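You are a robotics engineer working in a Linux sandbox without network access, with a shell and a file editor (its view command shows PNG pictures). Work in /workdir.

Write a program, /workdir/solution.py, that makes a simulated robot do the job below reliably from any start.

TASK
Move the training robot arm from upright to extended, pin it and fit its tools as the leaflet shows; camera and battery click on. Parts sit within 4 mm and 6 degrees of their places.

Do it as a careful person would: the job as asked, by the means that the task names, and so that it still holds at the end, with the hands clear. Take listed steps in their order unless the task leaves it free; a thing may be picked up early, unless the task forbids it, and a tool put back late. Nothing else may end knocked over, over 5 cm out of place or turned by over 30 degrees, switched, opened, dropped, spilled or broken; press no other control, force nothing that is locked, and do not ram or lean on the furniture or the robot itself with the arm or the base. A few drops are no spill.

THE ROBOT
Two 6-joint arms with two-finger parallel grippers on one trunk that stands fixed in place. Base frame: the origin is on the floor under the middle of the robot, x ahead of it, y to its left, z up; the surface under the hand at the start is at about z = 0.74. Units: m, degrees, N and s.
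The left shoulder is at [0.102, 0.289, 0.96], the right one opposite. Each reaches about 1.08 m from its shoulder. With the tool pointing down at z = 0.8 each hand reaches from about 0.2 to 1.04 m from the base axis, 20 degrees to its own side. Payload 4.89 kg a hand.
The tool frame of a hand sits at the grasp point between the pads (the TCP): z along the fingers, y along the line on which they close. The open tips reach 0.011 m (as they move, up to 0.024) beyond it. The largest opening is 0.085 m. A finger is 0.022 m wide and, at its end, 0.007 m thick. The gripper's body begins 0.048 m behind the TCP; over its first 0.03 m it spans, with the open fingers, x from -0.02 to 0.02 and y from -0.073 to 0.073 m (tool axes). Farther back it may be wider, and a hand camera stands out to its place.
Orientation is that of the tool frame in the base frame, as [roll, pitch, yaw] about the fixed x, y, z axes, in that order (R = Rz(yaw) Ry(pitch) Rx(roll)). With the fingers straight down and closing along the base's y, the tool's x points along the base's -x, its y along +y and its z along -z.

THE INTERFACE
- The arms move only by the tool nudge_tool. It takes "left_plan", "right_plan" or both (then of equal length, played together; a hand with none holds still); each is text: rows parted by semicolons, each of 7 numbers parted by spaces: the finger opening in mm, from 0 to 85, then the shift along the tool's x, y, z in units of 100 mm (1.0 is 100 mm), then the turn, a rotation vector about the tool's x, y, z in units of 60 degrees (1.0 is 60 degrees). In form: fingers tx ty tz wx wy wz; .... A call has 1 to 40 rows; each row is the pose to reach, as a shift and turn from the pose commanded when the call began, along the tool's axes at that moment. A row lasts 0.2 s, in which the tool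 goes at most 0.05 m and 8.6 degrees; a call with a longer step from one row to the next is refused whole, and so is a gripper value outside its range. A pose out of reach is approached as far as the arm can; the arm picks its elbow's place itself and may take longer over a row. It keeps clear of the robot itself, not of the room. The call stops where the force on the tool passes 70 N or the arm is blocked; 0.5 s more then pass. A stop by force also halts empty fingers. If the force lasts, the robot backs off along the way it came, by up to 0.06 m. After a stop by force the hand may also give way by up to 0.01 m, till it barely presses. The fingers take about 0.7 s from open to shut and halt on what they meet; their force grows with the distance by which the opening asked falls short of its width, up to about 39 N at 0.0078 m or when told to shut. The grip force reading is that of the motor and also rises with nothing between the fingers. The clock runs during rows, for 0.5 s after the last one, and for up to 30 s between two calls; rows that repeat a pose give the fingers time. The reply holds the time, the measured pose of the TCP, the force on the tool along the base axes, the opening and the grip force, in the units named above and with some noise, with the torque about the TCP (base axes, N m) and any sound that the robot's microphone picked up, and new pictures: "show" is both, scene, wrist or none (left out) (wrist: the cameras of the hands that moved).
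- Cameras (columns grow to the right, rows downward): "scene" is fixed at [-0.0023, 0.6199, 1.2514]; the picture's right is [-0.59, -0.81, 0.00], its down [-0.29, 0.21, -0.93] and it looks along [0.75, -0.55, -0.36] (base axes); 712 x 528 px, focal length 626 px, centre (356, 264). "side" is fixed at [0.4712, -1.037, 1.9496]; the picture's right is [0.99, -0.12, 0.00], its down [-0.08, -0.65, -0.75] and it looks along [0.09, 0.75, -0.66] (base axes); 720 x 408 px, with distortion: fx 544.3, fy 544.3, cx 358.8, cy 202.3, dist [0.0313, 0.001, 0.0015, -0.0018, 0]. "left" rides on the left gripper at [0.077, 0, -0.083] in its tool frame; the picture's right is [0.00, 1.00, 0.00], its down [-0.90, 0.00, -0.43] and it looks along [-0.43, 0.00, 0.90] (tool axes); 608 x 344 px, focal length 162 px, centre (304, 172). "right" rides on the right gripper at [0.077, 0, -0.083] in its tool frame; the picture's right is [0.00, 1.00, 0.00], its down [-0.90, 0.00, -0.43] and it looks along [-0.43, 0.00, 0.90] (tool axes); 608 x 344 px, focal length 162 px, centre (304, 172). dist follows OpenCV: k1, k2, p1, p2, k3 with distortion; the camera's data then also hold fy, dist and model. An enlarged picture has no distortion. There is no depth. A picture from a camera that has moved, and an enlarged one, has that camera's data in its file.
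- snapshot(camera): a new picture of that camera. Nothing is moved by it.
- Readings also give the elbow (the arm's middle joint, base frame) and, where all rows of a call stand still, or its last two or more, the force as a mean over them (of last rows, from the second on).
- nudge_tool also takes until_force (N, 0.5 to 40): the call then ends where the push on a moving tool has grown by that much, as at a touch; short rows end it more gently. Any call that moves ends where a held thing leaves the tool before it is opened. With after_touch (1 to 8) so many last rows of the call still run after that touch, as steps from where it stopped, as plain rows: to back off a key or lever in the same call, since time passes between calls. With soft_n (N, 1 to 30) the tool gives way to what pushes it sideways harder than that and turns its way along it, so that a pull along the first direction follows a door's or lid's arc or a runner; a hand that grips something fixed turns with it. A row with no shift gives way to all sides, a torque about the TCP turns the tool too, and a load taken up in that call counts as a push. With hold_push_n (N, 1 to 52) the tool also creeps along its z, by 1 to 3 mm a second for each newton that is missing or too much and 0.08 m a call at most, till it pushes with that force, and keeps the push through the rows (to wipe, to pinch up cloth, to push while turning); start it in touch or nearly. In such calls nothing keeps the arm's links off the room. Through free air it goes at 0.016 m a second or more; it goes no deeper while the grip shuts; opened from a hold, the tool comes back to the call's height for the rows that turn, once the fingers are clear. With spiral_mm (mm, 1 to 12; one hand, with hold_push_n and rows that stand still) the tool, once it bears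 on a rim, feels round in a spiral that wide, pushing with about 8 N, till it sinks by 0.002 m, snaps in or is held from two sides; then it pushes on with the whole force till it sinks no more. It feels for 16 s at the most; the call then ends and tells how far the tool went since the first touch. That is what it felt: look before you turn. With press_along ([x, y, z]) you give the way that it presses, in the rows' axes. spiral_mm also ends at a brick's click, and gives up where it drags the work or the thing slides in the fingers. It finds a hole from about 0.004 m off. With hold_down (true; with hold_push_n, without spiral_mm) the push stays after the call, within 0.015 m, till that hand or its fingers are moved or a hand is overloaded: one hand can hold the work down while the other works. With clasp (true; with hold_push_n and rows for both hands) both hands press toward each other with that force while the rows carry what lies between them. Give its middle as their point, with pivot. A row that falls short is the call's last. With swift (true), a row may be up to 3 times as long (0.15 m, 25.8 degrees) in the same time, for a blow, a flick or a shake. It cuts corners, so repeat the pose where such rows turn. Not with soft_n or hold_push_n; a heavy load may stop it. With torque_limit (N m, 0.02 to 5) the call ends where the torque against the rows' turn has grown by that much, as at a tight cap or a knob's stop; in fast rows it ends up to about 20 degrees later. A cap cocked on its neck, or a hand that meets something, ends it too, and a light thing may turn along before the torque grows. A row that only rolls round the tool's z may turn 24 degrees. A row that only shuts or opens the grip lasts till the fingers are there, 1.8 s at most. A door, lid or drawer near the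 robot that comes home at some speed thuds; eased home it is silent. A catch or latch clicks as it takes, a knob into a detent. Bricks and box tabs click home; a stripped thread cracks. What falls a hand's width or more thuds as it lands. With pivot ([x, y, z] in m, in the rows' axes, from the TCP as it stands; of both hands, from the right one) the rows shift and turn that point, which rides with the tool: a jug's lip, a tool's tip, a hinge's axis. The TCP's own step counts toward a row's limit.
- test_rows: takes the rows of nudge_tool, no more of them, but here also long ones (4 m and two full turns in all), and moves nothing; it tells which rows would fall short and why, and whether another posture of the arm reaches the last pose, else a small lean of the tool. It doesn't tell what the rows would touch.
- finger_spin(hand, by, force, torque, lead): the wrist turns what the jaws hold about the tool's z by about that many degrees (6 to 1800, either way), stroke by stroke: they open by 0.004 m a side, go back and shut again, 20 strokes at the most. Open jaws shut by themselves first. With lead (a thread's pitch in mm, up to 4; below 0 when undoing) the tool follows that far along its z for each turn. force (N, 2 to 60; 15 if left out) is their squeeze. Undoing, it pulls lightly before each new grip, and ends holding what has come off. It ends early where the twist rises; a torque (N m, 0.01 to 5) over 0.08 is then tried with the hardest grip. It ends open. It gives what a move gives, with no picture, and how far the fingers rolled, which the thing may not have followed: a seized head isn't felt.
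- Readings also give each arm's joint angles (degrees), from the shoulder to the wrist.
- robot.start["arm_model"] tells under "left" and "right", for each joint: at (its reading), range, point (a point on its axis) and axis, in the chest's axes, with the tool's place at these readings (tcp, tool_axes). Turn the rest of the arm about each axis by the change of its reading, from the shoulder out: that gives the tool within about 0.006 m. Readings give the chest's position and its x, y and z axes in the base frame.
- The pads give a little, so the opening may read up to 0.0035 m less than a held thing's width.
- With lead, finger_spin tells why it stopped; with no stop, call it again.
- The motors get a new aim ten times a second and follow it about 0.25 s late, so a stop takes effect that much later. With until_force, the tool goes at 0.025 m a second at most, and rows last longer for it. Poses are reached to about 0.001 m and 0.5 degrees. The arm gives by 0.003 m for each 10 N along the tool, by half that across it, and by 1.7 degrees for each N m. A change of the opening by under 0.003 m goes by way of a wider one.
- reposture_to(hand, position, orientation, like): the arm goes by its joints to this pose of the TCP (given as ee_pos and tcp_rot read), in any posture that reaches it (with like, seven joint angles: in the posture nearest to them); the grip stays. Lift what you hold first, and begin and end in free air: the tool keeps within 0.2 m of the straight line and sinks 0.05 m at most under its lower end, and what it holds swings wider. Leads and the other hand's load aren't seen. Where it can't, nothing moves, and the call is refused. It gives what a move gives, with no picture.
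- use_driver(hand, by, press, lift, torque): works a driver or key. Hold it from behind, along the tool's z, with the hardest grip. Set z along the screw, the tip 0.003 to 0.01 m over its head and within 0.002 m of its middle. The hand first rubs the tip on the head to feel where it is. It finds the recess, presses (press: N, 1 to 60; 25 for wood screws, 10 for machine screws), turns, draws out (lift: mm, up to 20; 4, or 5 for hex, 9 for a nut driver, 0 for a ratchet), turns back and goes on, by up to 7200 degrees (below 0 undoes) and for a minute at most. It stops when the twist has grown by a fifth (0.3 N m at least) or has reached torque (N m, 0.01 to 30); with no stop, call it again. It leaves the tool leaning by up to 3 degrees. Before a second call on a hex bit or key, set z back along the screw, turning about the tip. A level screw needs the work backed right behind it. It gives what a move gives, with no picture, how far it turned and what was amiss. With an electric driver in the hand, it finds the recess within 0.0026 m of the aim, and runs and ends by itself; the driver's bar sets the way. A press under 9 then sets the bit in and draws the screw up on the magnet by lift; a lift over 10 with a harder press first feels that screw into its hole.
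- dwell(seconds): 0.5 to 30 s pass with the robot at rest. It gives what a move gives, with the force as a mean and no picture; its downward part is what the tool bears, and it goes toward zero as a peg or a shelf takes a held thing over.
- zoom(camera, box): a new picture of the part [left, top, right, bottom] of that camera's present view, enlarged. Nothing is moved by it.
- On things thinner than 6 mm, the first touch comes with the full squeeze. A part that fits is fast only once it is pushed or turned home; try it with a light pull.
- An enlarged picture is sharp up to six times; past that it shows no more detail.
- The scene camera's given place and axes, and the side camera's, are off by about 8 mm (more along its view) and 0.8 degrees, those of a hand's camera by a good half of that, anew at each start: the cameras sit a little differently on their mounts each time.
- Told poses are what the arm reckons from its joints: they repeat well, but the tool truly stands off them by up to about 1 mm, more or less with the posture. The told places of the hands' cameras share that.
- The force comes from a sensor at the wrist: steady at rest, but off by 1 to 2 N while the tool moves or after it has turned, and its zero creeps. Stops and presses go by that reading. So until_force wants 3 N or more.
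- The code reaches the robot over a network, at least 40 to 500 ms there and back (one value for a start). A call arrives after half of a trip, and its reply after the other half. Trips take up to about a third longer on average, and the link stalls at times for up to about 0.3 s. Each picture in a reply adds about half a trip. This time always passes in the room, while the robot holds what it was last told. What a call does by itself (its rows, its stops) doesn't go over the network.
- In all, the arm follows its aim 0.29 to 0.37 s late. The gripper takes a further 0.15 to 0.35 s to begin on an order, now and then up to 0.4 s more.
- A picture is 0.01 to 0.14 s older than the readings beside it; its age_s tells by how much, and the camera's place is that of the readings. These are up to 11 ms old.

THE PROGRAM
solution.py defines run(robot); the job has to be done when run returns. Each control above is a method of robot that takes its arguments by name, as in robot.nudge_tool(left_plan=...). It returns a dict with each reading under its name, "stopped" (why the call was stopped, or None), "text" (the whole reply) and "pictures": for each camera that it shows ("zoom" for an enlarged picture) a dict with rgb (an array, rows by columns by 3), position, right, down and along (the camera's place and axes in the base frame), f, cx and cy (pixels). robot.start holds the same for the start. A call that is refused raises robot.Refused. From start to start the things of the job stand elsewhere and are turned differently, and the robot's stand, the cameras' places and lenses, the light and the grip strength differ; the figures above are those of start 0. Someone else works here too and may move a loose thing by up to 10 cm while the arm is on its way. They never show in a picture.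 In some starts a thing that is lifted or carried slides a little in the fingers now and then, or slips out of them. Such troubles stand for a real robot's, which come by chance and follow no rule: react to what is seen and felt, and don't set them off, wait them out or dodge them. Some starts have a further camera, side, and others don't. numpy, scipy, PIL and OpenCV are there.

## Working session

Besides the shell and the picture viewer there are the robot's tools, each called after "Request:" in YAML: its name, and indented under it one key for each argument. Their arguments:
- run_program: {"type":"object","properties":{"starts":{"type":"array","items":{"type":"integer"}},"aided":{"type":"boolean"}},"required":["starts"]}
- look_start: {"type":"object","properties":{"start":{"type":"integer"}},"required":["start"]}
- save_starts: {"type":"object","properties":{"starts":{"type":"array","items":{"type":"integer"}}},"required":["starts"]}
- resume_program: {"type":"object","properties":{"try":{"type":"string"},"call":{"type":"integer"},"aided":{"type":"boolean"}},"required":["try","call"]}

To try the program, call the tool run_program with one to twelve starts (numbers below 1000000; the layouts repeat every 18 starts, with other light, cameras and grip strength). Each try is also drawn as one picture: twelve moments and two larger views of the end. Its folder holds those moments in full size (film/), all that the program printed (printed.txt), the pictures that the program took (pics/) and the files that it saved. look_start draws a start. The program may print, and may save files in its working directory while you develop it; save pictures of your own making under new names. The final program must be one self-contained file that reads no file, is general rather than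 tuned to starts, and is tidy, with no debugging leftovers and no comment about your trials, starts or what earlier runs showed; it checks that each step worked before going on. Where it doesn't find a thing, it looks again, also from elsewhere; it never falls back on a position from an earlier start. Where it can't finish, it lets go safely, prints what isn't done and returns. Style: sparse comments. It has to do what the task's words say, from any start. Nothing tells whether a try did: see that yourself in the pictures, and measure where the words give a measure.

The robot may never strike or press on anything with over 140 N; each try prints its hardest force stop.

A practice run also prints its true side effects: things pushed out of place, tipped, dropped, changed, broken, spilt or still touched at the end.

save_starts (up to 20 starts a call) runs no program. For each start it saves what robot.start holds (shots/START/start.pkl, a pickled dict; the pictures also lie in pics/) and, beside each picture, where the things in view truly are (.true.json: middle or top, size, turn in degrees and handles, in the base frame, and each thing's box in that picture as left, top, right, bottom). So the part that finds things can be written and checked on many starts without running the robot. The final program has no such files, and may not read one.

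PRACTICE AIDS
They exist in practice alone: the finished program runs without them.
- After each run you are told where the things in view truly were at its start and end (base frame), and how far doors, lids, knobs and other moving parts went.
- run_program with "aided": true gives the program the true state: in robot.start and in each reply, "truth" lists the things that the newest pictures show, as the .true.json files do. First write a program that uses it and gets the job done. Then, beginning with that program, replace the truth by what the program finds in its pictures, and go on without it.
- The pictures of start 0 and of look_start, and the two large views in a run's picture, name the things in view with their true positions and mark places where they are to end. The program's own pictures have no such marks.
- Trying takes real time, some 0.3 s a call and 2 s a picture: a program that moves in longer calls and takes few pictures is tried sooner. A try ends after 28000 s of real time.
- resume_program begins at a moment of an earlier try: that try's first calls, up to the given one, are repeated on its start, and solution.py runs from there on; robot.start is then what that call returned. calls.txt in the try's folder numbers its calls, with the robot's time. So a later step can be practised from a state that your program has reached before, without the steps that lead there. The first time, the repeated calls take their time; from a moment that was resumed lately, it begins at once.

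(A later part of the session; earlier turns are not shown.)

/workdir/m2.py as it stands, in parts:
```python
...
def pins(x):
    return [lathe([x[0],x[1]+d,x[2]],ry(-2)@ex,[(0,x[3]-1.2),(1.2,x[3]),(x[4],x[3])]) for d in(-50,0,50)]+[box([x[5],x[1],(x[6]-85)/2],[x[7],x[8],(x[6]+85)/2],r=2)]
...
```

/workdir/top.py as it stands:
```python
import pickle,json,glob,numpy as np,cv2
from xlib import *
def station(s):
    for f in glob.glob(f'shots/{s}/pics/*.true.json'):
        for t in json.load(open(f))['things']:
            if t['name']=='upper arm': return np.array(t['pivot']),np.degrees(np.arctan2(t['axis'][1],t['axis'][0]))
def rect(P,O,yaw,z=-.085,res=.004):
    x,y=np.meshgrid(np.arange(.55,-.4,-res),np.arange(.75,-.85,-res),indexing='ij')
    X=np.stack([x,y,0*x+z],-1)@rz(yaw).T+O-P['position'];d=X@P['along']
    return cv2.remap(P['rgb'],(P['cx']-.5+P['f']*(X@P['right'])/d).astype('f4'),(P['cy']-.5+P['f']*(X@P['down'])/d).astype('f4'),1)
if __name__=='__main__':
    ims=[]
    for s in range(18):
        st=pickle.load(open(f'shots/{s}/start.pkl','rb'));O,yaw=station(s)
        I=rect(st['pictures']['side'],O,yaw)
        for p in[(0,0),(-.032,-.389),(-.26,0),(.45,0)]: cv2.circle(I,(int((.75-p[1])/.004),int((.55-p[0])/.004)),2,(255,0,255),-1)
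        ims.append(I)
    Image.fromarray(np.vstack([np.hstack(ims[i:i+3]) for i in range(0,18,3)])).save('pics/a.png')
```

View /workdir/pics/a.png

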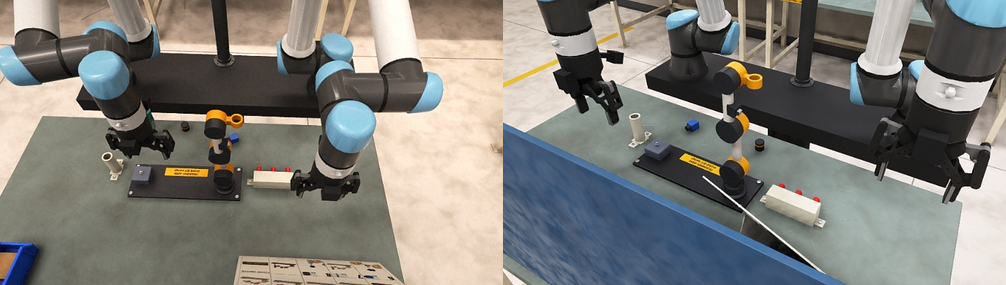

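```bash
cd /workdir; mkdir -p src; cat > src/a_model.py <<'E'
"""Extends the training arm, pins its joints and fits camera, nutrunner and battery.

Lengths are in mm, angles in degrees, poses are 4x4 matrices. The station frame lies on the
table under the model's shoulder: x along the joint axes, away from the robot, and z up.
"""
import copy
import functools
import itertools
from collections import namedtuple

import cv2
import numpy as np
from scipy import ndimage
from scipy.spatial import ConvexHull
from scipy.spatial.transform import Rotation

X, Y, Z = np.eye(3)
norm = np.linalg.norm


class Trouble(Exception):
    """A step didn't work."""


class Slipped(Trouble):
    """The held part has left the fingers."""


# ---------------------------------------------------------------- poses

def shift(*offset):
    pose = np.eye(4)
    pose[:3, 3] = np.ravel(offset)
    return pose


def turn(axis, degrees=1.0):
    pose = np.eye(4)
    pose[:3, :3] = cv2.Rodrigues(np.radians(degrees) * np.asarray(axis, float))[0]
    return pose


def twist(six):
    return shift(six[:3]) @ turn(six[3:])


def inverse(pose):
    back = np.eye(4)
    back[:3, :3] = pose[:3, :3].T
    back[:3, 3] = -pose[:3, 3] @ pose[:3, :3]
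    return back


def apply(pose, points):
    return np.asarray(points, float) @ pose[:3, :3].T + pose[:3, 3]


def rotation_vector(pose):
    return Rotation.from_matrix(pose[:3, :3]).as_rotvec(degrees=True)


def distance(a, b):
    return norm(a[:3, 3] - b[:3, 3])


def swing(a, b):
    return np.degrees(np.arccos(np.clip((np.sum(a[:3, :3] * b[:3, :3]) - 1) / 2, -1, 1)))


def angle(u, v):
    return np.degrees(np.arccos(np.clip(u @ v, -1, 1)))


def unit(v):
    return v / np.maximum(norm(v, axis=-1, keepdims=True), 1e-9)


def tipping(u, v):
    """The shortest turn from direction u to direction v, as a rotation vector."""
    return unit(np.cross(u, v)) * angle(u, v)


def pointing(yaw=0, tilt=0):
    """Fingers down, then tilted forward and turned about the vertical."""
    return turn(Z, yaw) @ turn(Y, 180 - tilt)


# ---------------------------------------------------------------- shapes

class Solid:
    """A convex body, for drawing, hiding and keeping clear of."""

    def __init__(self, colour, points, is_round=False):
        self.colour, self.is_round = colour, is_round
        low, high = points.min(0), points.max(0)
        self.half = (high - low) / 2
        self.pose = shift((high + low) / 2)
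        self.points = points - self.pose[:3, 3]
        self.radius = norm(self.points, axis=1).max()
        self.planes = np.unique(ConvexHull(self.points).equations.round(5), axis=0)
        self.padding = 0

    def at(self, pose, padding=None):
        moved = copy.copy(self)
        moved.pose = pose @ self.pose
        if padding is not None:
            moved.padding = padding
        return moved


def placed(solids, pose, padding=None):
    return [solid.at(pose, padding) for solid in solids]


def box(colour, x, y, z, bevel=0.0):
    corners = np.array(list(itertools.product(x, y, z)), float)
    inward = np.sign(corners.mean(0) - corners) * bevel
    return Solid(colour, np.vstack([corners + inward * (1 - axis) for axis in (X, Y, Z)]))


def lathe(colour, *profile):
    """A round body about z, from pairs of height and radius."""
    t = np.linspace(0, 2 * np.pi, 48, endpoint=False)
    rings = [np.c_[r * np.cos(t), r * np.sin(t), np.full_like(t, z)] for z, r in profile]
    return Solid(colour, np.vstack(rings), is_round=True)


def cast(origin, rays, solids):
    """Index of the first solid on each ray (-1 for none), and its distance."""
    first, depth = np.full(len(rays), -1), np.full(len(rays), np.inf)
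    for i, solid in enumerate(solids):
        towards = solid.pose[:3, 3] - origin
        near = np.flatnonzero(towards @ towards - (rays @ towards) ** 2 < solid.radius ** 2)
        if not len(near):
            continue
        normals = solid.planes[:, :3] @ solid.pose[:3, :3].T
        rate = rays[near] @ normals.T + 1e-12
        reach = (normals @ towards - solid.planes[:, 3]) / rate
        enter = np.where(rate < 0, reach, -np.inf).max(1)
        leave = np.where(rate > 0, reach, np.inf).min(1)
        hit = (enter > 0) & (enter < leave) & (enter < depth[near])
        first[near[hit]], depth[near[hit]] = i, enter[hit]
    return first, depth


def colours_of(solids):
    return np.array([solid.colour for solid in solids] + ['none'])


class Obstacles:
    def __init__(self, solids):
        self.back = np.array([inverse(s.pose)[:3] for s in solids])
        self.half = np.array([s.half for s in solids])[:, :, None]
        self.round = np.array([s.is_round for s in solids])
        self.padding = np.array([s.padding for s in solids])

    def gaps(self, balls):
        """For each solid, its distance from the nearest of the balls (x, y, z, radius)."""
        local = self.back[:, :, :3] @ balls[:, :3].T + self.back[:, :, 3:]
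        out = np.abs(local) - self.half
        out[self.round, 0] = norm(local[self.round, :2], axis=1) - self.half[self.round, 0]
        out[self.round, 1] = -np.inf
        apart = norm(np.maximum(out, 0), axis=1) + np.minimum(out.max(1), 0)
        return (apart - balls[:, 3]).min(1) - self.padding


def carry_balls(pose, balls):
    return np.c_[apply(pose, balls[:, :3]), balls[:, 3]]


# ---------------------------------------------------------------- the station

TABLE_HEIGHT = 740
TABLE_X, TABLE_Y = (-260, 440), (-750, 550)
PLATE_X, PLATE_Y, PLATE_TOP = (-51, 72), (-320, 55), 10
JOINTS = ('shoulder', 'elbow', 'wrist')
EXTENDED = (50, 55, 75)


def link_frames(angles):
    frames, pose = [], np.eye(4)
    for length, bend in zip((85, 140, 130), angles):
        pose = pose @ shift(0, 0, length) @ turn(X, bend)
        frames.append(pose)
    return frames


def hub(radius):
    return placed([lathe('orange', (-13, radius), (13, radius)),
                   lathe('dark', (-13.8, 8), (-13, 8))], turn(Y, 90))


def hub_back(radius):
    return lathe('dark', (15, radius), (41, radius)).at(turn(Y, 90))


SHOULDER, ELBOW, WRIST = link_frames(EXTENDED)
LINK_MARKS = (
    hub(31) + placed(hub(31), shift(0, 0, 140)),
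    placed(hub(27), shift(0, 0, 130)),
    [lathe('orange', (-9.5, 16.5), (9.5, 16.5)).at(shift(0, 52, 0))])
LINK_BODIES = (
    [lathe('white', (25, 11), (115, 11))],
    [hub_back(31), hub_back(27).at(shift(0, 0, 130)),
     lathe('white', (25, 11), (110, 11)).at(shift(28, 0, 0)),
     box('dark', (16, 40), (-184, -158), (160, 183)).at(inverse(ELBOW)),
     box('steel', (22.5, 33.5), (-176.5, -165.5), (183, 191)).at(inverse(ELBOW))],
    [box('orange', (-8, 8), (24, 39), (-8.5, 8.5))])
LABEL = box('orange', (-40, -10), (-215, -65), (10.2, 10.5))
FIXTURES = [
    box('table', TABLE_X, TABLE_Y, (-40, 0)),
    box('dark', PLATE_X, PLATE_Y, (0, PLATE_TOP)),
    lathe('dark', (10, 40), (20, 40)).at(shift(20, 0, 0)),
    lathe('dark', (20, 32), (54, 32)).at(shift(20, 0, 0)),
    hub_back(31).at(shift(0, 0, 85)),
    box('mixed', (-29, 29), (-315, -255), (10, 43)),
    box('white', (-20, 20), (97, 233), (0, 50)),
    box('blue', (455, 500), (-800, 600), (0, 620)).at(np.eye(4), 15),
    box('mixed', (235, 425), (-670, -540), (0, 85)).at(np.eye(4), 10)]
TUBE_POSE = shift(-30, -390, 0)
TUBE = lathe('white', (0, 17), (95, 17)).at(TUBE_POSE)
TUBE_MOUTH = lathe('mixed', (95, 12.5), (95.1, 12.5)).at(TUBE_POSE)

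# The leaflet's frame lies in the middle of its lower edge.
SHEET = turn(Y, 29)
LEAFLET = [box('mixed', (-2, 6), (-215, 215), (0, 310)).at(SHEET),
           box('mixed', (70, 190), (-210, 210), (0, 110))]
ROBOT_STAND = [box('dark', (-120, 170), (-560, 560), (600, 805)),
               lathe('dark', (800, 70), (1800, 70))]


# ---------------------------------------------------------------- the parts
# A part's z axis points out of its seat.

Grip = namedtuple('Grip', 'point across width depth cost')
Seat = namedtuple('Seat', 'pose entry')


class Part:
    def __init__(self, name, solids, grips, rests, is_round=True, clicks=False, padding=4):
        self.name, self.solids, self.grips = name, solids, grips
        self.is_round, self.clicks, self.padding = is_round, clicks, padding
        self.colours = [c for c in dict.fromkeys(s.colour for s in solids) if c != 'steel']
        self.points = np.vstack([apply(s.pose, s.points) for s in solids])
        self.middle = (self.points.min(0) + self.points.max(0)) / 2
        self.radius = norm(self.points - self.middle, axis=1).max()
        self.rests = [shift(0, 0, -apply(r, self.points)[:, 2].min()) @ r for r in rests]
        self.pose = None
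        self.seat = None
        self.fallen = False
        self.fitted = False

    def centre(self, pose=None):
        return apply(self.pose if pose is None else pose, self.middle)

    def spins(self):
        return [turn(Z, a) for a in (range(0, 360, 15) if self.is_round else [0])]

    def offset(self, pose, other):
        """Distance and turn between two poses of the part."""
        turned = angle(pose[:3, 2], other[:3, 2]) if self.is_round else swing(pose, other)
        return norm(self.centre(pose) - self.centre(other)), turned


UPRIGHT, LYING, UPSIDE_DOWN = np.eye(4), turn(Y, -90), turn(Y, 180)


def lock_pin():
    return Part(
        'pin',
        [lathe('red', (0, 8.2), (0.8, 9), (20.8, 9), (22, 7.8)),
         lathe('steel', (-38, 2.4), (-36, 3.6), (0, 3.6))],
        [Grip((0, 0, 15.8), 0, 18, 10, 0), Grip((0, 0, 15.8), 0, 18, 4, 1.5)],
        [LYING, UPSIDE_DOWN], padding=1)


def vision_camera():
    return Part(
        'camera',
        [box('blue', (-16, 16), (-13, 13), (0, 28), bevel=0.6),
         lathe('dark', (16, 9), (28, 9)).at(shift(0, 0, 16) @ turn(Y, 90))],
        [Grip(point, across + flip, width, depth, cost + extra)
         for point, across, width, cost in (((0, 0, 16), 0, 26, 0), ((6, 0, 16), 90, 44, 4))
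         for depth, extra in ((10, 0), (3, 1.5)) for flip in (0, 180)],
        [UPRIGHT, LYING, turn(Y, 90), turn(X, 90), turn(X, -90), UPSIDE_DOWN],
        is_round=False, clicks=True)


def nutrunner():
    return Part(
        'nutrunner',
        [lathe('teal', (94, 13.8), (136, 13.8)), lathe('teal', (136, 15), (144, 15)),
         lathe('teal', (144, 6), (151, 6), (152, 5)), lathe('steel', (90, 15), (94, 15)),
         lathe('steel', (42, 6), (50, 11), (90, 11)), lathe('dark', (19, 3.5), (42, 3.5)),
         lathe('dark', (0, 7.5), (16, 7.5), (19, 3.5))],
        [Grip((0, 0, 126), 0, 30, 10, 0), Grip((0, 0, 114), 0, 28, 5, 1.5)],
        [UPRIGHT, LYING], padding=10)


def battery():
    return Part(
        'battery',
        [lathe('dark', (0, 14.2), (0.8, 15), (18, 15)), lathe('orange', (18, 15.05), (23, 15.05)),
         lathe('dark', (23, 15), (29, 15), (31, 13))],
        [Grip((0, 0, 16), 0, 30, 10, 0), Grip((0, 0, 16), 0, 30, 4, 1.5)],
        [UPRIGHT, LYING, UPSIDE_DOWN], clicks=True)


PIN_RACK = [Seat(shift(-20.7, y, 33.3) @ LYING, 38) for y in (115, 165, 215)]
PIN_HOLES = [Seat(shift(frame[:3, 3] + apply(turn(X, bearing), (-13, radius, 0))) @ LYING, 38)
             for frame, radius, bearing in ((SHOULDER, 21, 30), (ELBOW, 21, 85), (WRIST, 17.5, 80))]
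CAMERA_SEAT = Seat(shift(28, -171, 183) @ turn(Z, -90), 8)
RING_SEAT = Seat(shift(0, -284.8, 61), 90)
BATTERY_SEAT = Seat(RING_SEAT.pose @ shift(0, 0, 144), 8)
TUBE_SEAT = Seat(TUBE_POSE @ shift(0, 0, 5), 90)


# ---------------------------------------------------------------- the gripper

def tip_reach(opening):
    """How far the fingertips stand beyond the TCP."""
    return np.sqrt(57.15 ** 2 - (opening / 2 - 5.1) ** 2) - 32.4


@functools.cache
def gripper_solids(opening):
    """What the gripper hides from its own camera."""
    y, tip = opening / 2, tip_reach(opening)
    finger = [box('gripper', (-12, 12), (y - 0.4, y + 9), (tip - 40, tip + 1)),
              box('gripper', (-12, 12), (y + 6, y + 17), (tip - 45, tip - 2)),
              box('gripper', (-21, 21), (y + 1, y + 38), (tip - 110, tip - 43)),
              box('gripper', (-21, 21), (-7, 12), (-5, 60)).at(
                  shift(0, 13, -83) @ turn(X, -np.degrees(np.arcsin((y - 5.1) / 57.15))))]
    return finger + placed(finger, turn(Z, 180)) + [lathe('gripper', (-160, 40), (-68, 40))]


@functools.cache
def gripper_balls(opening):
    """Balls that cover the gripper, its camera and a margin."""
    y, tip = opening / 2, tip_reach(opening)
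    finger = [(x, y + d, tip - 0.5, 0.5) for x in (-10.5, 0, 10.5) for d in (0.5, 6.5)]
    finger += [(x, y + 3.7, tip - up, 3.7) for x in (-7.3, 7.3) for up in (5, 12, 20, 28, 36)]
    finger += [(x, y + 8, tip - up, 7) for x in (-3, 3) for up in (16, 28, 40)]
    finger += [(x, side, tip - up, 13) for x in (-8, 8) for side, up in
               ((y + 10, 56), (y + 21, 63), (y / 2 + 37, 80), (52 + y / 8, 98), (18, 92))]
    body = [(0, 0, -108, 44), (0, 0, -140, 44), (0, 0, -175, 46), (-46, 0, -118, 28),
            (55, 0, -112, 20), (84, 0, -95, 28)]
    return np.array(finger + [(x, -side, z, r) for x, side, z, r in finger] + body)


E
cat > src/b_vision.py <<'E'
# ---------------------------------------------------------------- seeing

TABLE_COLOUR = np.array([128, 140, 133])


class Eye:
    """What has been learnt about one camera: its colour cast and how it sits on its mount."""

    def __init__(self):
        self.gain = np.ones(3)
        self.mount = np.zeros(6)


class View:
    def __init__(self, picture, eye, gripper=()):
        self.eye, self.gripper = eye, list(gripper)
        self.f = picture['f']
        self.middle = np.array([picture['cx'], picture['cy']]) - 0.5
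        self.raw = np.asarray(picture['rgb'], np.float32)
        self.size = np.array(self.raw.shape[1::-1])
        u, _, vt = np.linalg.svd(np.c_[picture['right'], picture['down'], picture['along']])
        self.told = shift(1000 * np.array(picture['position']))
        self.told[:3, :3] = u @ vt
        self.develop()

    def develop(self):
        self.rgb = cv2.GaussianBlur(self.raw, (0, 0), 0.6) * self.eye.gain.astype(np.float32)
        hue, saturation, value = cv2.split(cv2.cvtColor(self.rgb, cv2.COLOR_RGB2HSV))
        vivid = (saturation > 0.42) & (saturation * value > 20)
        self.masks = {
            'orange': vivid & (hue > 17) & (hue < 62),
            'red': vivid & ((hue < 14) | (hue > 340)),
            'blue': vivid & (hue > 203) & (hue < 250),
            'teal': vivid & (hue > 152) & (hue < 195),
            'dark': (value < 92) & ~vivid,
            'white': (value > 165) & (saturation < 0.25)}

    @property
    def pose(self):
        return self.told @ twist(self.eye.mount)

    def project(self, points, pose=None):
        local = apply(inverse(self.pose if pose is None else pose), points)
        depth = np.maximum(local[..., 2], 1e-3)
        return self.middle + self.f * local[..., :2] / depth[..., None], depth

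    def rays(self, pixels):
        flat = (np.atleast_2d(pixels) - self.middle) / self.f
        return unit(np.c_[flat, np.ones(len(flat))]) @ self.pose[:3, :3].T

    def cast(self, pixels, solids):
        return cast(self.pose[:3, 3], self.rays(pixels), solids)

    def at_height(self, pixel, height):
        origin, ray = self.pose[:3, 3], self.rays(pixel)[0]
        return origin + ray * (height - origin[2]) / min(ray[2], -1e-3)

    def contains(self, pixels, margin=0):
        return np.all((pixels >= margin) & (pixels <= self.size - 1 - margin), axis=-1)

    def read(self, image, pixels):
        index = np.clip(np.round(pixels), 0, self.size - 1).astype(int)
        return image[index[..., 1], index[..., 0]]

    def share(self, colour, points, blur):
        """How much of the colour lies around each point; 0 outside the picture."""
        pixels, _ = self.project(points)
        soft = cv2.GaussianBlur(self.masks[colour].astype(np.float32), (0, 0), blur)
        return self.read(soft, pixels) * self.contains(pixels)

    def sees(self, points, solids):
        points = np.atleast_2d(points)
        pixels, _ = self.project(points)
        _, depth = self.cast(pixels, solids + self.gripper)
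        return self.contains(pixels, 2) & (depth > norm(points - self.pose[:3, 3], axis=1) - 3)


def outline(view, solids, others):
    """Yields for each solid its colour and the visible points of its outline, with normals."""
    scene = solids + others + view.gripper
    colours = colours_of(scene)
    for i, solid in enumerate(solids):
        corners = apply(solid.pose, solid.points)
        pixels, depth = view.project(corners)
        if depth.min() < 15 or not view.contains(pixels).any():
            continue
        ring = ConvexHull(pixels).vertices
        ring = np.r_[ring, ring[0]]
        sides = np.diff(pixels[ring], axis=0)
        length = np.r_[0, np.cumsum(norm(sides, axis=1))]
        stops = np.arange(0.5, length[-1], max(2.0, length[-1] / 120))
        points = np.stack([np.interp(stops, length, c) for c in corners[ring].T], axis=1)
        normals = unit(sides[np.searchsorted(length, stops) - 1])[:, ::-1] * (1, -1)
        pixels, depth = view.project(points)
        inner, _ = view.cast(pixels - 1.2 * normals, scene)
        outer, beside = view.cast(pixels + 2.5 * normals, scene)
        away = norm(points - view.pose[:3, 3], axis=1)
        seen = ((inner == i) & ~np.isin(colours[outer], (solid.colour, 'gripper'))
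                & (beside > away - 3 - 8 * depth / view.f) & view.contains(pixels, 4))
        if seen.any():
            yield solid.colour, points[seen], normals[seen]


def snap_to_edges(view, colour, points, normals, reach):
    """For each outline point, the pixel of the matching edge within reach, and if there is one."""
    pixels, depth = view.project(points)
    span = max(2.0, reach * view.f / depth.mean())
    steps = np.arange(-np.ceil(2 * span) - 5, np.ceil(2 * span) + 6) / 2
    lines = (pixels[:, None] + normals[:, None] * steps[:, None]).astype(np.float32)
    rgb = cv2.remap(view.rgb, lines, None, cv2.INTER_CUBIC, borderMode=cv2.BORDER_REPLICATE)
    strength = norm(rgb[:, 6:-4] - rgb[:, 4:-6], axis=2)
    fits = strength > 4
    if colour == 'dark':
        value = rgb.max(2)
        fits &= (value[:, :-10] < 112) & (value[:, 10:] > 1.3 * value[:, :-10] + 6)
        fits &= value[:, 10:] > 62
    elif colour != 'steel':
        inside = view.read(view.masks[colour], lines)
        fits &= inside[:, :-10] & ~inside[:, 10:]
    fits &= strength >= ndimage.maximum_filter1d(strength, 3, axis=1)
    fits[:, [0, -1]] = False
    steps = steps[5:-5]
    best = (fits * np.sqrt(strength) * np.exp(-(steps / span) ** 2)).argmax(1).clip(1)
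    before, peak, after = (strength[np.arange(len(best)), best + k] for k in (-1, 0, 1))
    fine = 0.25 * (after - before) / np.maximum(2 * peak - before - after, 1e-3)
    return pixels + normals * (steps[best] + fine.clip(-0.5, 0.5))[:, None], fits.any(1)


Sighting = namedtuple('Sighting', 'view solids others')
Fit = namedtuple('Fit', 'pose quality')
MOUNT_SPREAD = np.array([5, 5, 7, 0.5, 0.5, 0.5])


def fit_pose(sightings, pose, spread, frame, reaches=(6, 3, 1.5, 1), eye=None):
    """Moves solids till their outlines lie on the edges in the pictures.

    spread tells how far they may shift along and turn about the axes of frame. With eye, that
    camera's mount is fitted too. The quality is the share of the outline that found its edge.
    """
    rest = inverse(frame) @ pose
    spread = np.array(spread, float) if eye is None else np.r_[spread, MOUNT_SPREAD]
    guess = np.zeros(6) if eye is None else np.r_[np.zeros(6), eye.mount]

    def misses(guess, matches):
        moved, gaps = frame @ twist(guess[:6]) @ rest, []
        for view, points, normals, edges in matches:
            camera = view.pose if eye is None else view.told @ twist(guess[6:])
            pixels, depth = view.project(apply(moved, points), camera)
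            gaps.append(np.sum((pixels - edges) * normals, axis=1) / (0.3 + 0.1 * view.f / depth))
        return np.concatenate(gaps)

    for reach in reaches:
        matches, expected = [], 0
        for view, solids, others in sightings:
            rows = []
            for colour, points, normals in outline(view, placed(solids, pose), others):
                edges, found = snap_to_edges(view, colour, points, normals, reach)
                expected += len(points)
                rows.append(np.c_[apply(inverse(pose), points), normals, edges][found])
            if rows:
                matches.append((view, *np.split(np.vstack(rows), (3, 5), axis=1)))
        if sum(len(match[1]) for match in matches) < 12:
            return Fit(pose, 0.0)
        for _ in range(4):
            miss = misses(guess, matches)
            slope = np.stack([(misses(guess + step, matches) - miss) / 0.01
                              for step in 0.01 * np.eye(len(guess))], axis=1)
            weight = min(1, 40 * len(matches) / len(miss)) / (1 + (miss / (1.5 * reach)) ** 2)
            guess = guess - np.linalg.solve(slope.T * weight @ slope + np.diag(spread ** -2),
                                            slope.T * weight @ miss + guess / spread ** 2)
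        pose = frame @ twist(guess[:6]) @ rest
        if eye is not None:
            eye.mount = guess[6:]
    return Fit(pose, np.sum(np.abs(misses(guess, matches)) < 2) / expected)


class Patch:
    """The piece of a picture around a point, to hold poses of a part against."""

    def __init__(self, view, part, point, others):
        self.view, self.part = view, part
        pixel, depth = view.project(point)
        scale = view.f * norm(point - view.pose[:3, 3]) / depth ** 2
        steps = np.arange(-1.7 * part.radius, 1.7 * part.radius, 1.2 + part.radius / 60) * scale
        grid = pixel + np.stack(np.meshgrid(steps, steps), axis=-1).reshape(-1, 2)
        self.pixels = grid[view.contains(grid)]
        self.origin, self.rays = view.pose[:3, 3], view.rays(self.pixels)
        scene = others + view.gripper
        first, self.depth = cast(self.origin, self.rays, scene)
        self.behind = colours_of(scene)[first]
        self.seen = {c: view.read(view.masks[c], self.pixels) for c in part.colours}
        self.unexplained = {c: seen & ~np.isin(self.behind, (c, 'mixed', 'gripper', 'none'))
                            for c, seen in self.seen.items()}

    def compare(self, pose):
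        """Overlap of drawn and seen colours, and the pixel offset between their middles."""
        first, depth = cast(self.origin, self.rays, placed(self.part.solids, pose))
        colours = colours_of(self.part.solids)[np.where(depth < self.depth + 1, first, -1)]
        overlap, total, offset = 0.0, 1e-6, np.zeros(2)
        for colour in self.part.colours:
            drawn = colours == colour
            both = drawn & self.seen[colour]
            seen = both | self.unexplained[colour]
            weight = np.sqrt(drawn.sum())
            overlap += weight * both.sum() / max((drawn | seen).sum(), 1)
            total += weight
            if colour == self.part.colours[0]:
                if drawn.sum() < 25 or not seen.any():
                    return 0.0, offset
                offset = np.median(self.pixels[seen], 0) - np.median(self.pixels[drawn], 0)
        return overlap / total, offset

    def slide(self, pose):
        """The overlap and the pose after sliding it level onto what is seen."""
        overlap, offset = self.compare(pose)
        point = apply(pose, self.part.solids[0].pose[:3, 3])
        moved = self.view.at_height(self.view.project(point)[0] + offset, point[2])
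        slid = shift(moved - point) @ pose
        better = self.compare(slid)[0]
        return (better, slid) if better > overlap else (overlap, pose)


def blobs(view, colour, others):
    """Middle and area of the patches of a colour that the known things don't account for."""
    mask = view.masks[colour].astype(np.uint8)
    for solid in others + view.gripper:
        if solid.colour in (colour, 'gripper'):
            pixels, depth = view.project(apply(solid.pose, solid.points))
            if (depth > 1).sum() > 2:
                hull = cv2.convexHull(pixels[depth > 1].clip(-2e4, 2e4).round().astype(np.int32))
                cv2.fillConvexPoly(mask, hull, 0)
                cv2.polylines(mask, [hull], True, 0, 3)
    _, _, stats, middles = cv2.connectedComponentsWithStats(mask)
    return sorted(zip(middles[1:], stats[1:, cv2.CC_STAT_AREA]), key=lambda blob: -blob[1])


def find_station(views):
    """A rough pose of the upright model, from its three orange hubs, the label and the pins."""
    grid = np.stack(np.meshgrid(np.arange(250, 1100, 6), np.arange(-900, 900, 6), [TABLE_HEIGHT]),
                    axis=-1).reshape(-1, 3).astype(float)
    score = np.zeros(len(grid))
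    for view in views:
        blur = 10 * view.f / norm(view.pose[:3, 3] - (600, 0, 900))
        hubs, links = (np.sqrt([view.share('orange', grid + h * Z, blur) for h in heights])
                       for heights in ((85, 225, 355), (155, 290)))
        score += np.maximum(hubs.sum(0) - links.sum(0), 0)
    marks = [(-25, y, 10) for y in (-90, -140, -190)], [(-32, y, 33) for y in (115, 165, 215)]
    poses = [shift(spot) @ turn(Z, yaw) for spot in grid[np.argsort(-score)[:12]]
             for yaw in range(-100, 101, 2)]
    total = np.repeat(-np.sort(-score)[:12], 101)
    for view, (colour, points) in itertools.product(views, zip(('orange', 'red'), marks)):
        blur = 10 * view.f / distance(view.pose, poses[0])
        total += view.share(colour, np.array([apply(p, points) for p in poses]), blur).sum(1)
    return poses[total.argmax()] if total.max() > 4 else None


def find_leaflet(views, station):
    """The pose of the leaflet in the station frame, from its white sheet."""
    across, up = np.linspace(-195, 195, 9), np.linspace(15, 288, 6)
    inside = apply(SHEET, [(0, y, z) for y in across for z in up])
    outside = np.vstack([[(-15, y, 0) for y in across],
                         apply(SHEET, [(0, y, 322) for y in across]),
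                         apply(SHEET, [(0, y, z) for y in (-228, 228) for z in up])])
    best = np.array([200, 0, 0])
    for span, step in (((180, 520, 50), (20, 20, 10)), ((20, 20, 10), (5, 5, 2))):
        tries = best + np.array(list(itertools.product(
            *(np.arange(-s, s + 1, d) for s, d in zip(span, step)))))
        poses = np.array([station @ shift(x, y, 0) @ turn(Z, yaw) for x, y, yaw in tries])
        score = 0
        for points, sign in ((inside, 1), (outside, -0.8)):
            world = np.einsum('nij,pj->npi', poses[:, :3, :3], points) + poses[:, None, :3, 3]
            score += sign * sum(view.share('white', world, 1.5).mean(1) for view in views)
        best = tries[score.argmax()]
    return shift(*best[:2], 0) @ turn(Z, best[2])


def balance_colours(view, station, solids):
    """Sets the camera's gains so that the bare table has its usual colour."""
    points = apply(station, list(itertools.product(range(-240, 200, 15), range(-600, 500, 15), [0])))
    rgb = view.read(view.raw, view.project(points[view.sees(points, solids)])[0])
    rgb = rgb[rgb.max(1) > 45]
    if len(rgb) > 50:
        view.eye.gain = TABLE_COLOUR / np.median(rgb, axis=0)
        view.develop()


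E
cat > t1.py <<'E'
exec(open('src/a_model.py').read()+open('src/b_vision.py').read())
import pickle,json,glob,time
from top import station
for s in range(18):
    st=pickle.load(open(f'shots/{s}/start.pkl','rb'));O,yaw=station(s);T=shift(O[0]*1000,O[1]*1000,740)@turn(Z,yaw)
    out=[]
    for names in(['scene','left','right','side'],['scene','left','right']):
        vs=[]
        for n in names:
            g=[]
            if n in('left','right'):
                P=shift(np.array(st[n+'_ee_pos'])*1000);P[:3,:3]=Rotation.from_euler('xyz',st[n+'_tcp_rot'],degrees=True).as_matrix();g=placed(gripper_solids(85),P)
            vs.append(View(st['pictures'][n],Eye(),g))
        t=time.time();S=find_station(vs);d=inverse(T)@S
        for v in vs: balance_colours(v,S,placed(FIXTURES,S))
        L=S@find_leaflet(vs,S)
        out.append((d[:2,3].round(),rotation_vector(d)[2].round(),apply(L,(92,0,0))[:2].round(),(rotation_vector(L)[2]-90).round()))
    lf=[(t['centre'],t['yaw']) for f in glob.glob(f'shots/{s}/pics/*.true.json') for t in json.load(open(f))['things'] if t['name']=='leaflet'][:1]
    print(s,*out[0],'|',*out[1],lf,round(time.time()-t,1),*[v.eye.gain.round(2) for v in vs[1:]])
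E
python t1.py
```

```text
0 [ 2. -8.] 0.0 [936. 364.] -76.0 | [ 2. -8.] 0.0 [937. 361.] -78.0 [] 0.7 [1.13 1.15 1.16] [0.88 0.95 0.97]
1 [-4.  6.] 0.0 [867. 410.] -100.0 | [-4.  6.] 0.0 [857. 413.] -98.0 [] 0.7 [1.07 1.18 1.27] [0.81 0.88 0.95]
2 [2. 6.] 0.0 [755. 186.] -74.0 | [2. 6.] 0.0 [750. 191.] -74.0 [([0.751, 0.19, 0.873], -75.0)] 0.7 [1.25 1.28 1.27] [1.05 1.08 1.08]
3 [-2.  8.] -2.0 [730. 266.] -98.0 | [4. 8.] 0.0 [759. 259.] -102.0 [([0.732, 0.261, 0.873], -96.0)] 0.7 [0.88 1.03 1.01] [1.12 1.18 1.14]
4 [4. 2.] -1.0 [1051. -523.] -138.0 | [4. 2.] -1.0 [1044. -523.] -138.0 [] 0.7 [1.15 1.15 1.11] [1.12 1.18 1.16]
5 [6. 4.] 2.0 [809. 316.] -88.0 | [6. 4.] 2.0 [804. 321.] -88.0 [([0.805, 0.323, 0.873], -90.0)] 0.7 [0.97 1.09 1.16] [0.79 0.9  0.95]
6 [-6. -2.] 0.0 [981. 330.] -92.0 | [-6.  4.] 0.0 [976. 336.] -92.0 [] 0.7 [1.15 1.23 1.28] [1.08 1.09 1.09]
7 [-6.  4.] 0.0 [756. 217.] -88.0 | [0. 4.] 0.0 [747. 217.] -88.0 [([0.763, 0.23, 0.873], -86.0)] 0.7 [1.03 1.09 1.11] [1.07 1.11 1.11]
8 [2. 0.] 0.0 [743. 323.] -82.0 | [2. 0.] 0.0 [741. 317.] -76.0 [([0.744, 0.323, 0.873], -84.0)] 0.8 [0.95 0.92 0.9 ] [0.75 0.79 0.91]
9 [ 2. -2.] 0.0 [858. 268.] -96.0 | [ 2. -2.] 0.0 [854. 265.] -92.0 [] 0.8 [1.1  1.09 1.02] [0.83 0.82 0.77]
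10 [4. 6.] 0.0 [861. 716.] -90.0 | [-2.  0.] 0.0 [808. 711.] -130.0 [] 0.7 [1.11 1.17 1.27] [1.09 1.16 1.22]
11 [4. 0.] 0.0 [910. 465.] -84.0 | [4. 0.] 0.0 [964. 424.] -120.0 [([0.911, 0.454, 0.873], -85.0)] 0.7 [1.22 1.24 1.14] [1.2  1.15 1.05]
12 [-2.  4.] 0.0 [896. 274.] -74.0 | [-2.  4.] 0.0 [903. 248.] -68.0 [] 0.8 [1.   1.06 1.11] [0.93 0.99 1.04]
13 [-12.   8.] 0.0 [924. 235.] -118.0 | [-18.   2.] 0.0 [894. 194.] -108.0 [] 0.8 [0.91 0.96 0.94] [0.82 0.99 1.06]
14 [-4.  2.] -2.0 [915. 654.] -80.0 | [2. 2.] 0.0 [825. 640.] -132.0 [] 0.8 [1.   1.07 1.11] [1.12 1.18 1.18]
15 [ 0. 22.] 2.0 [675. 319.] -104.0 | [ 6. -2.] 2.0 [675. 320.] -104.0 [([0.684, 0.332, 0.873], -106.0)] 0.8 [1.05 1.11 1.16] [1.02 1.01 0.99]
16 [ 4. -2.] 0.0 [935. 355.] -98.0 | [ 4. -8.] 0.0 [939. 303.] -112.0 [] 0.8 [1.11 1.14 1.11] [1.27 1.27 1.28]
17 [ 0. -2.] 0.0 [993. 543.] -74.0 | [ 0. -2.] 0.0 [967. 549.] -86.0 [] 0.7 [1.   1.01 0.96] [0.95 0.93 0.9 ]
```

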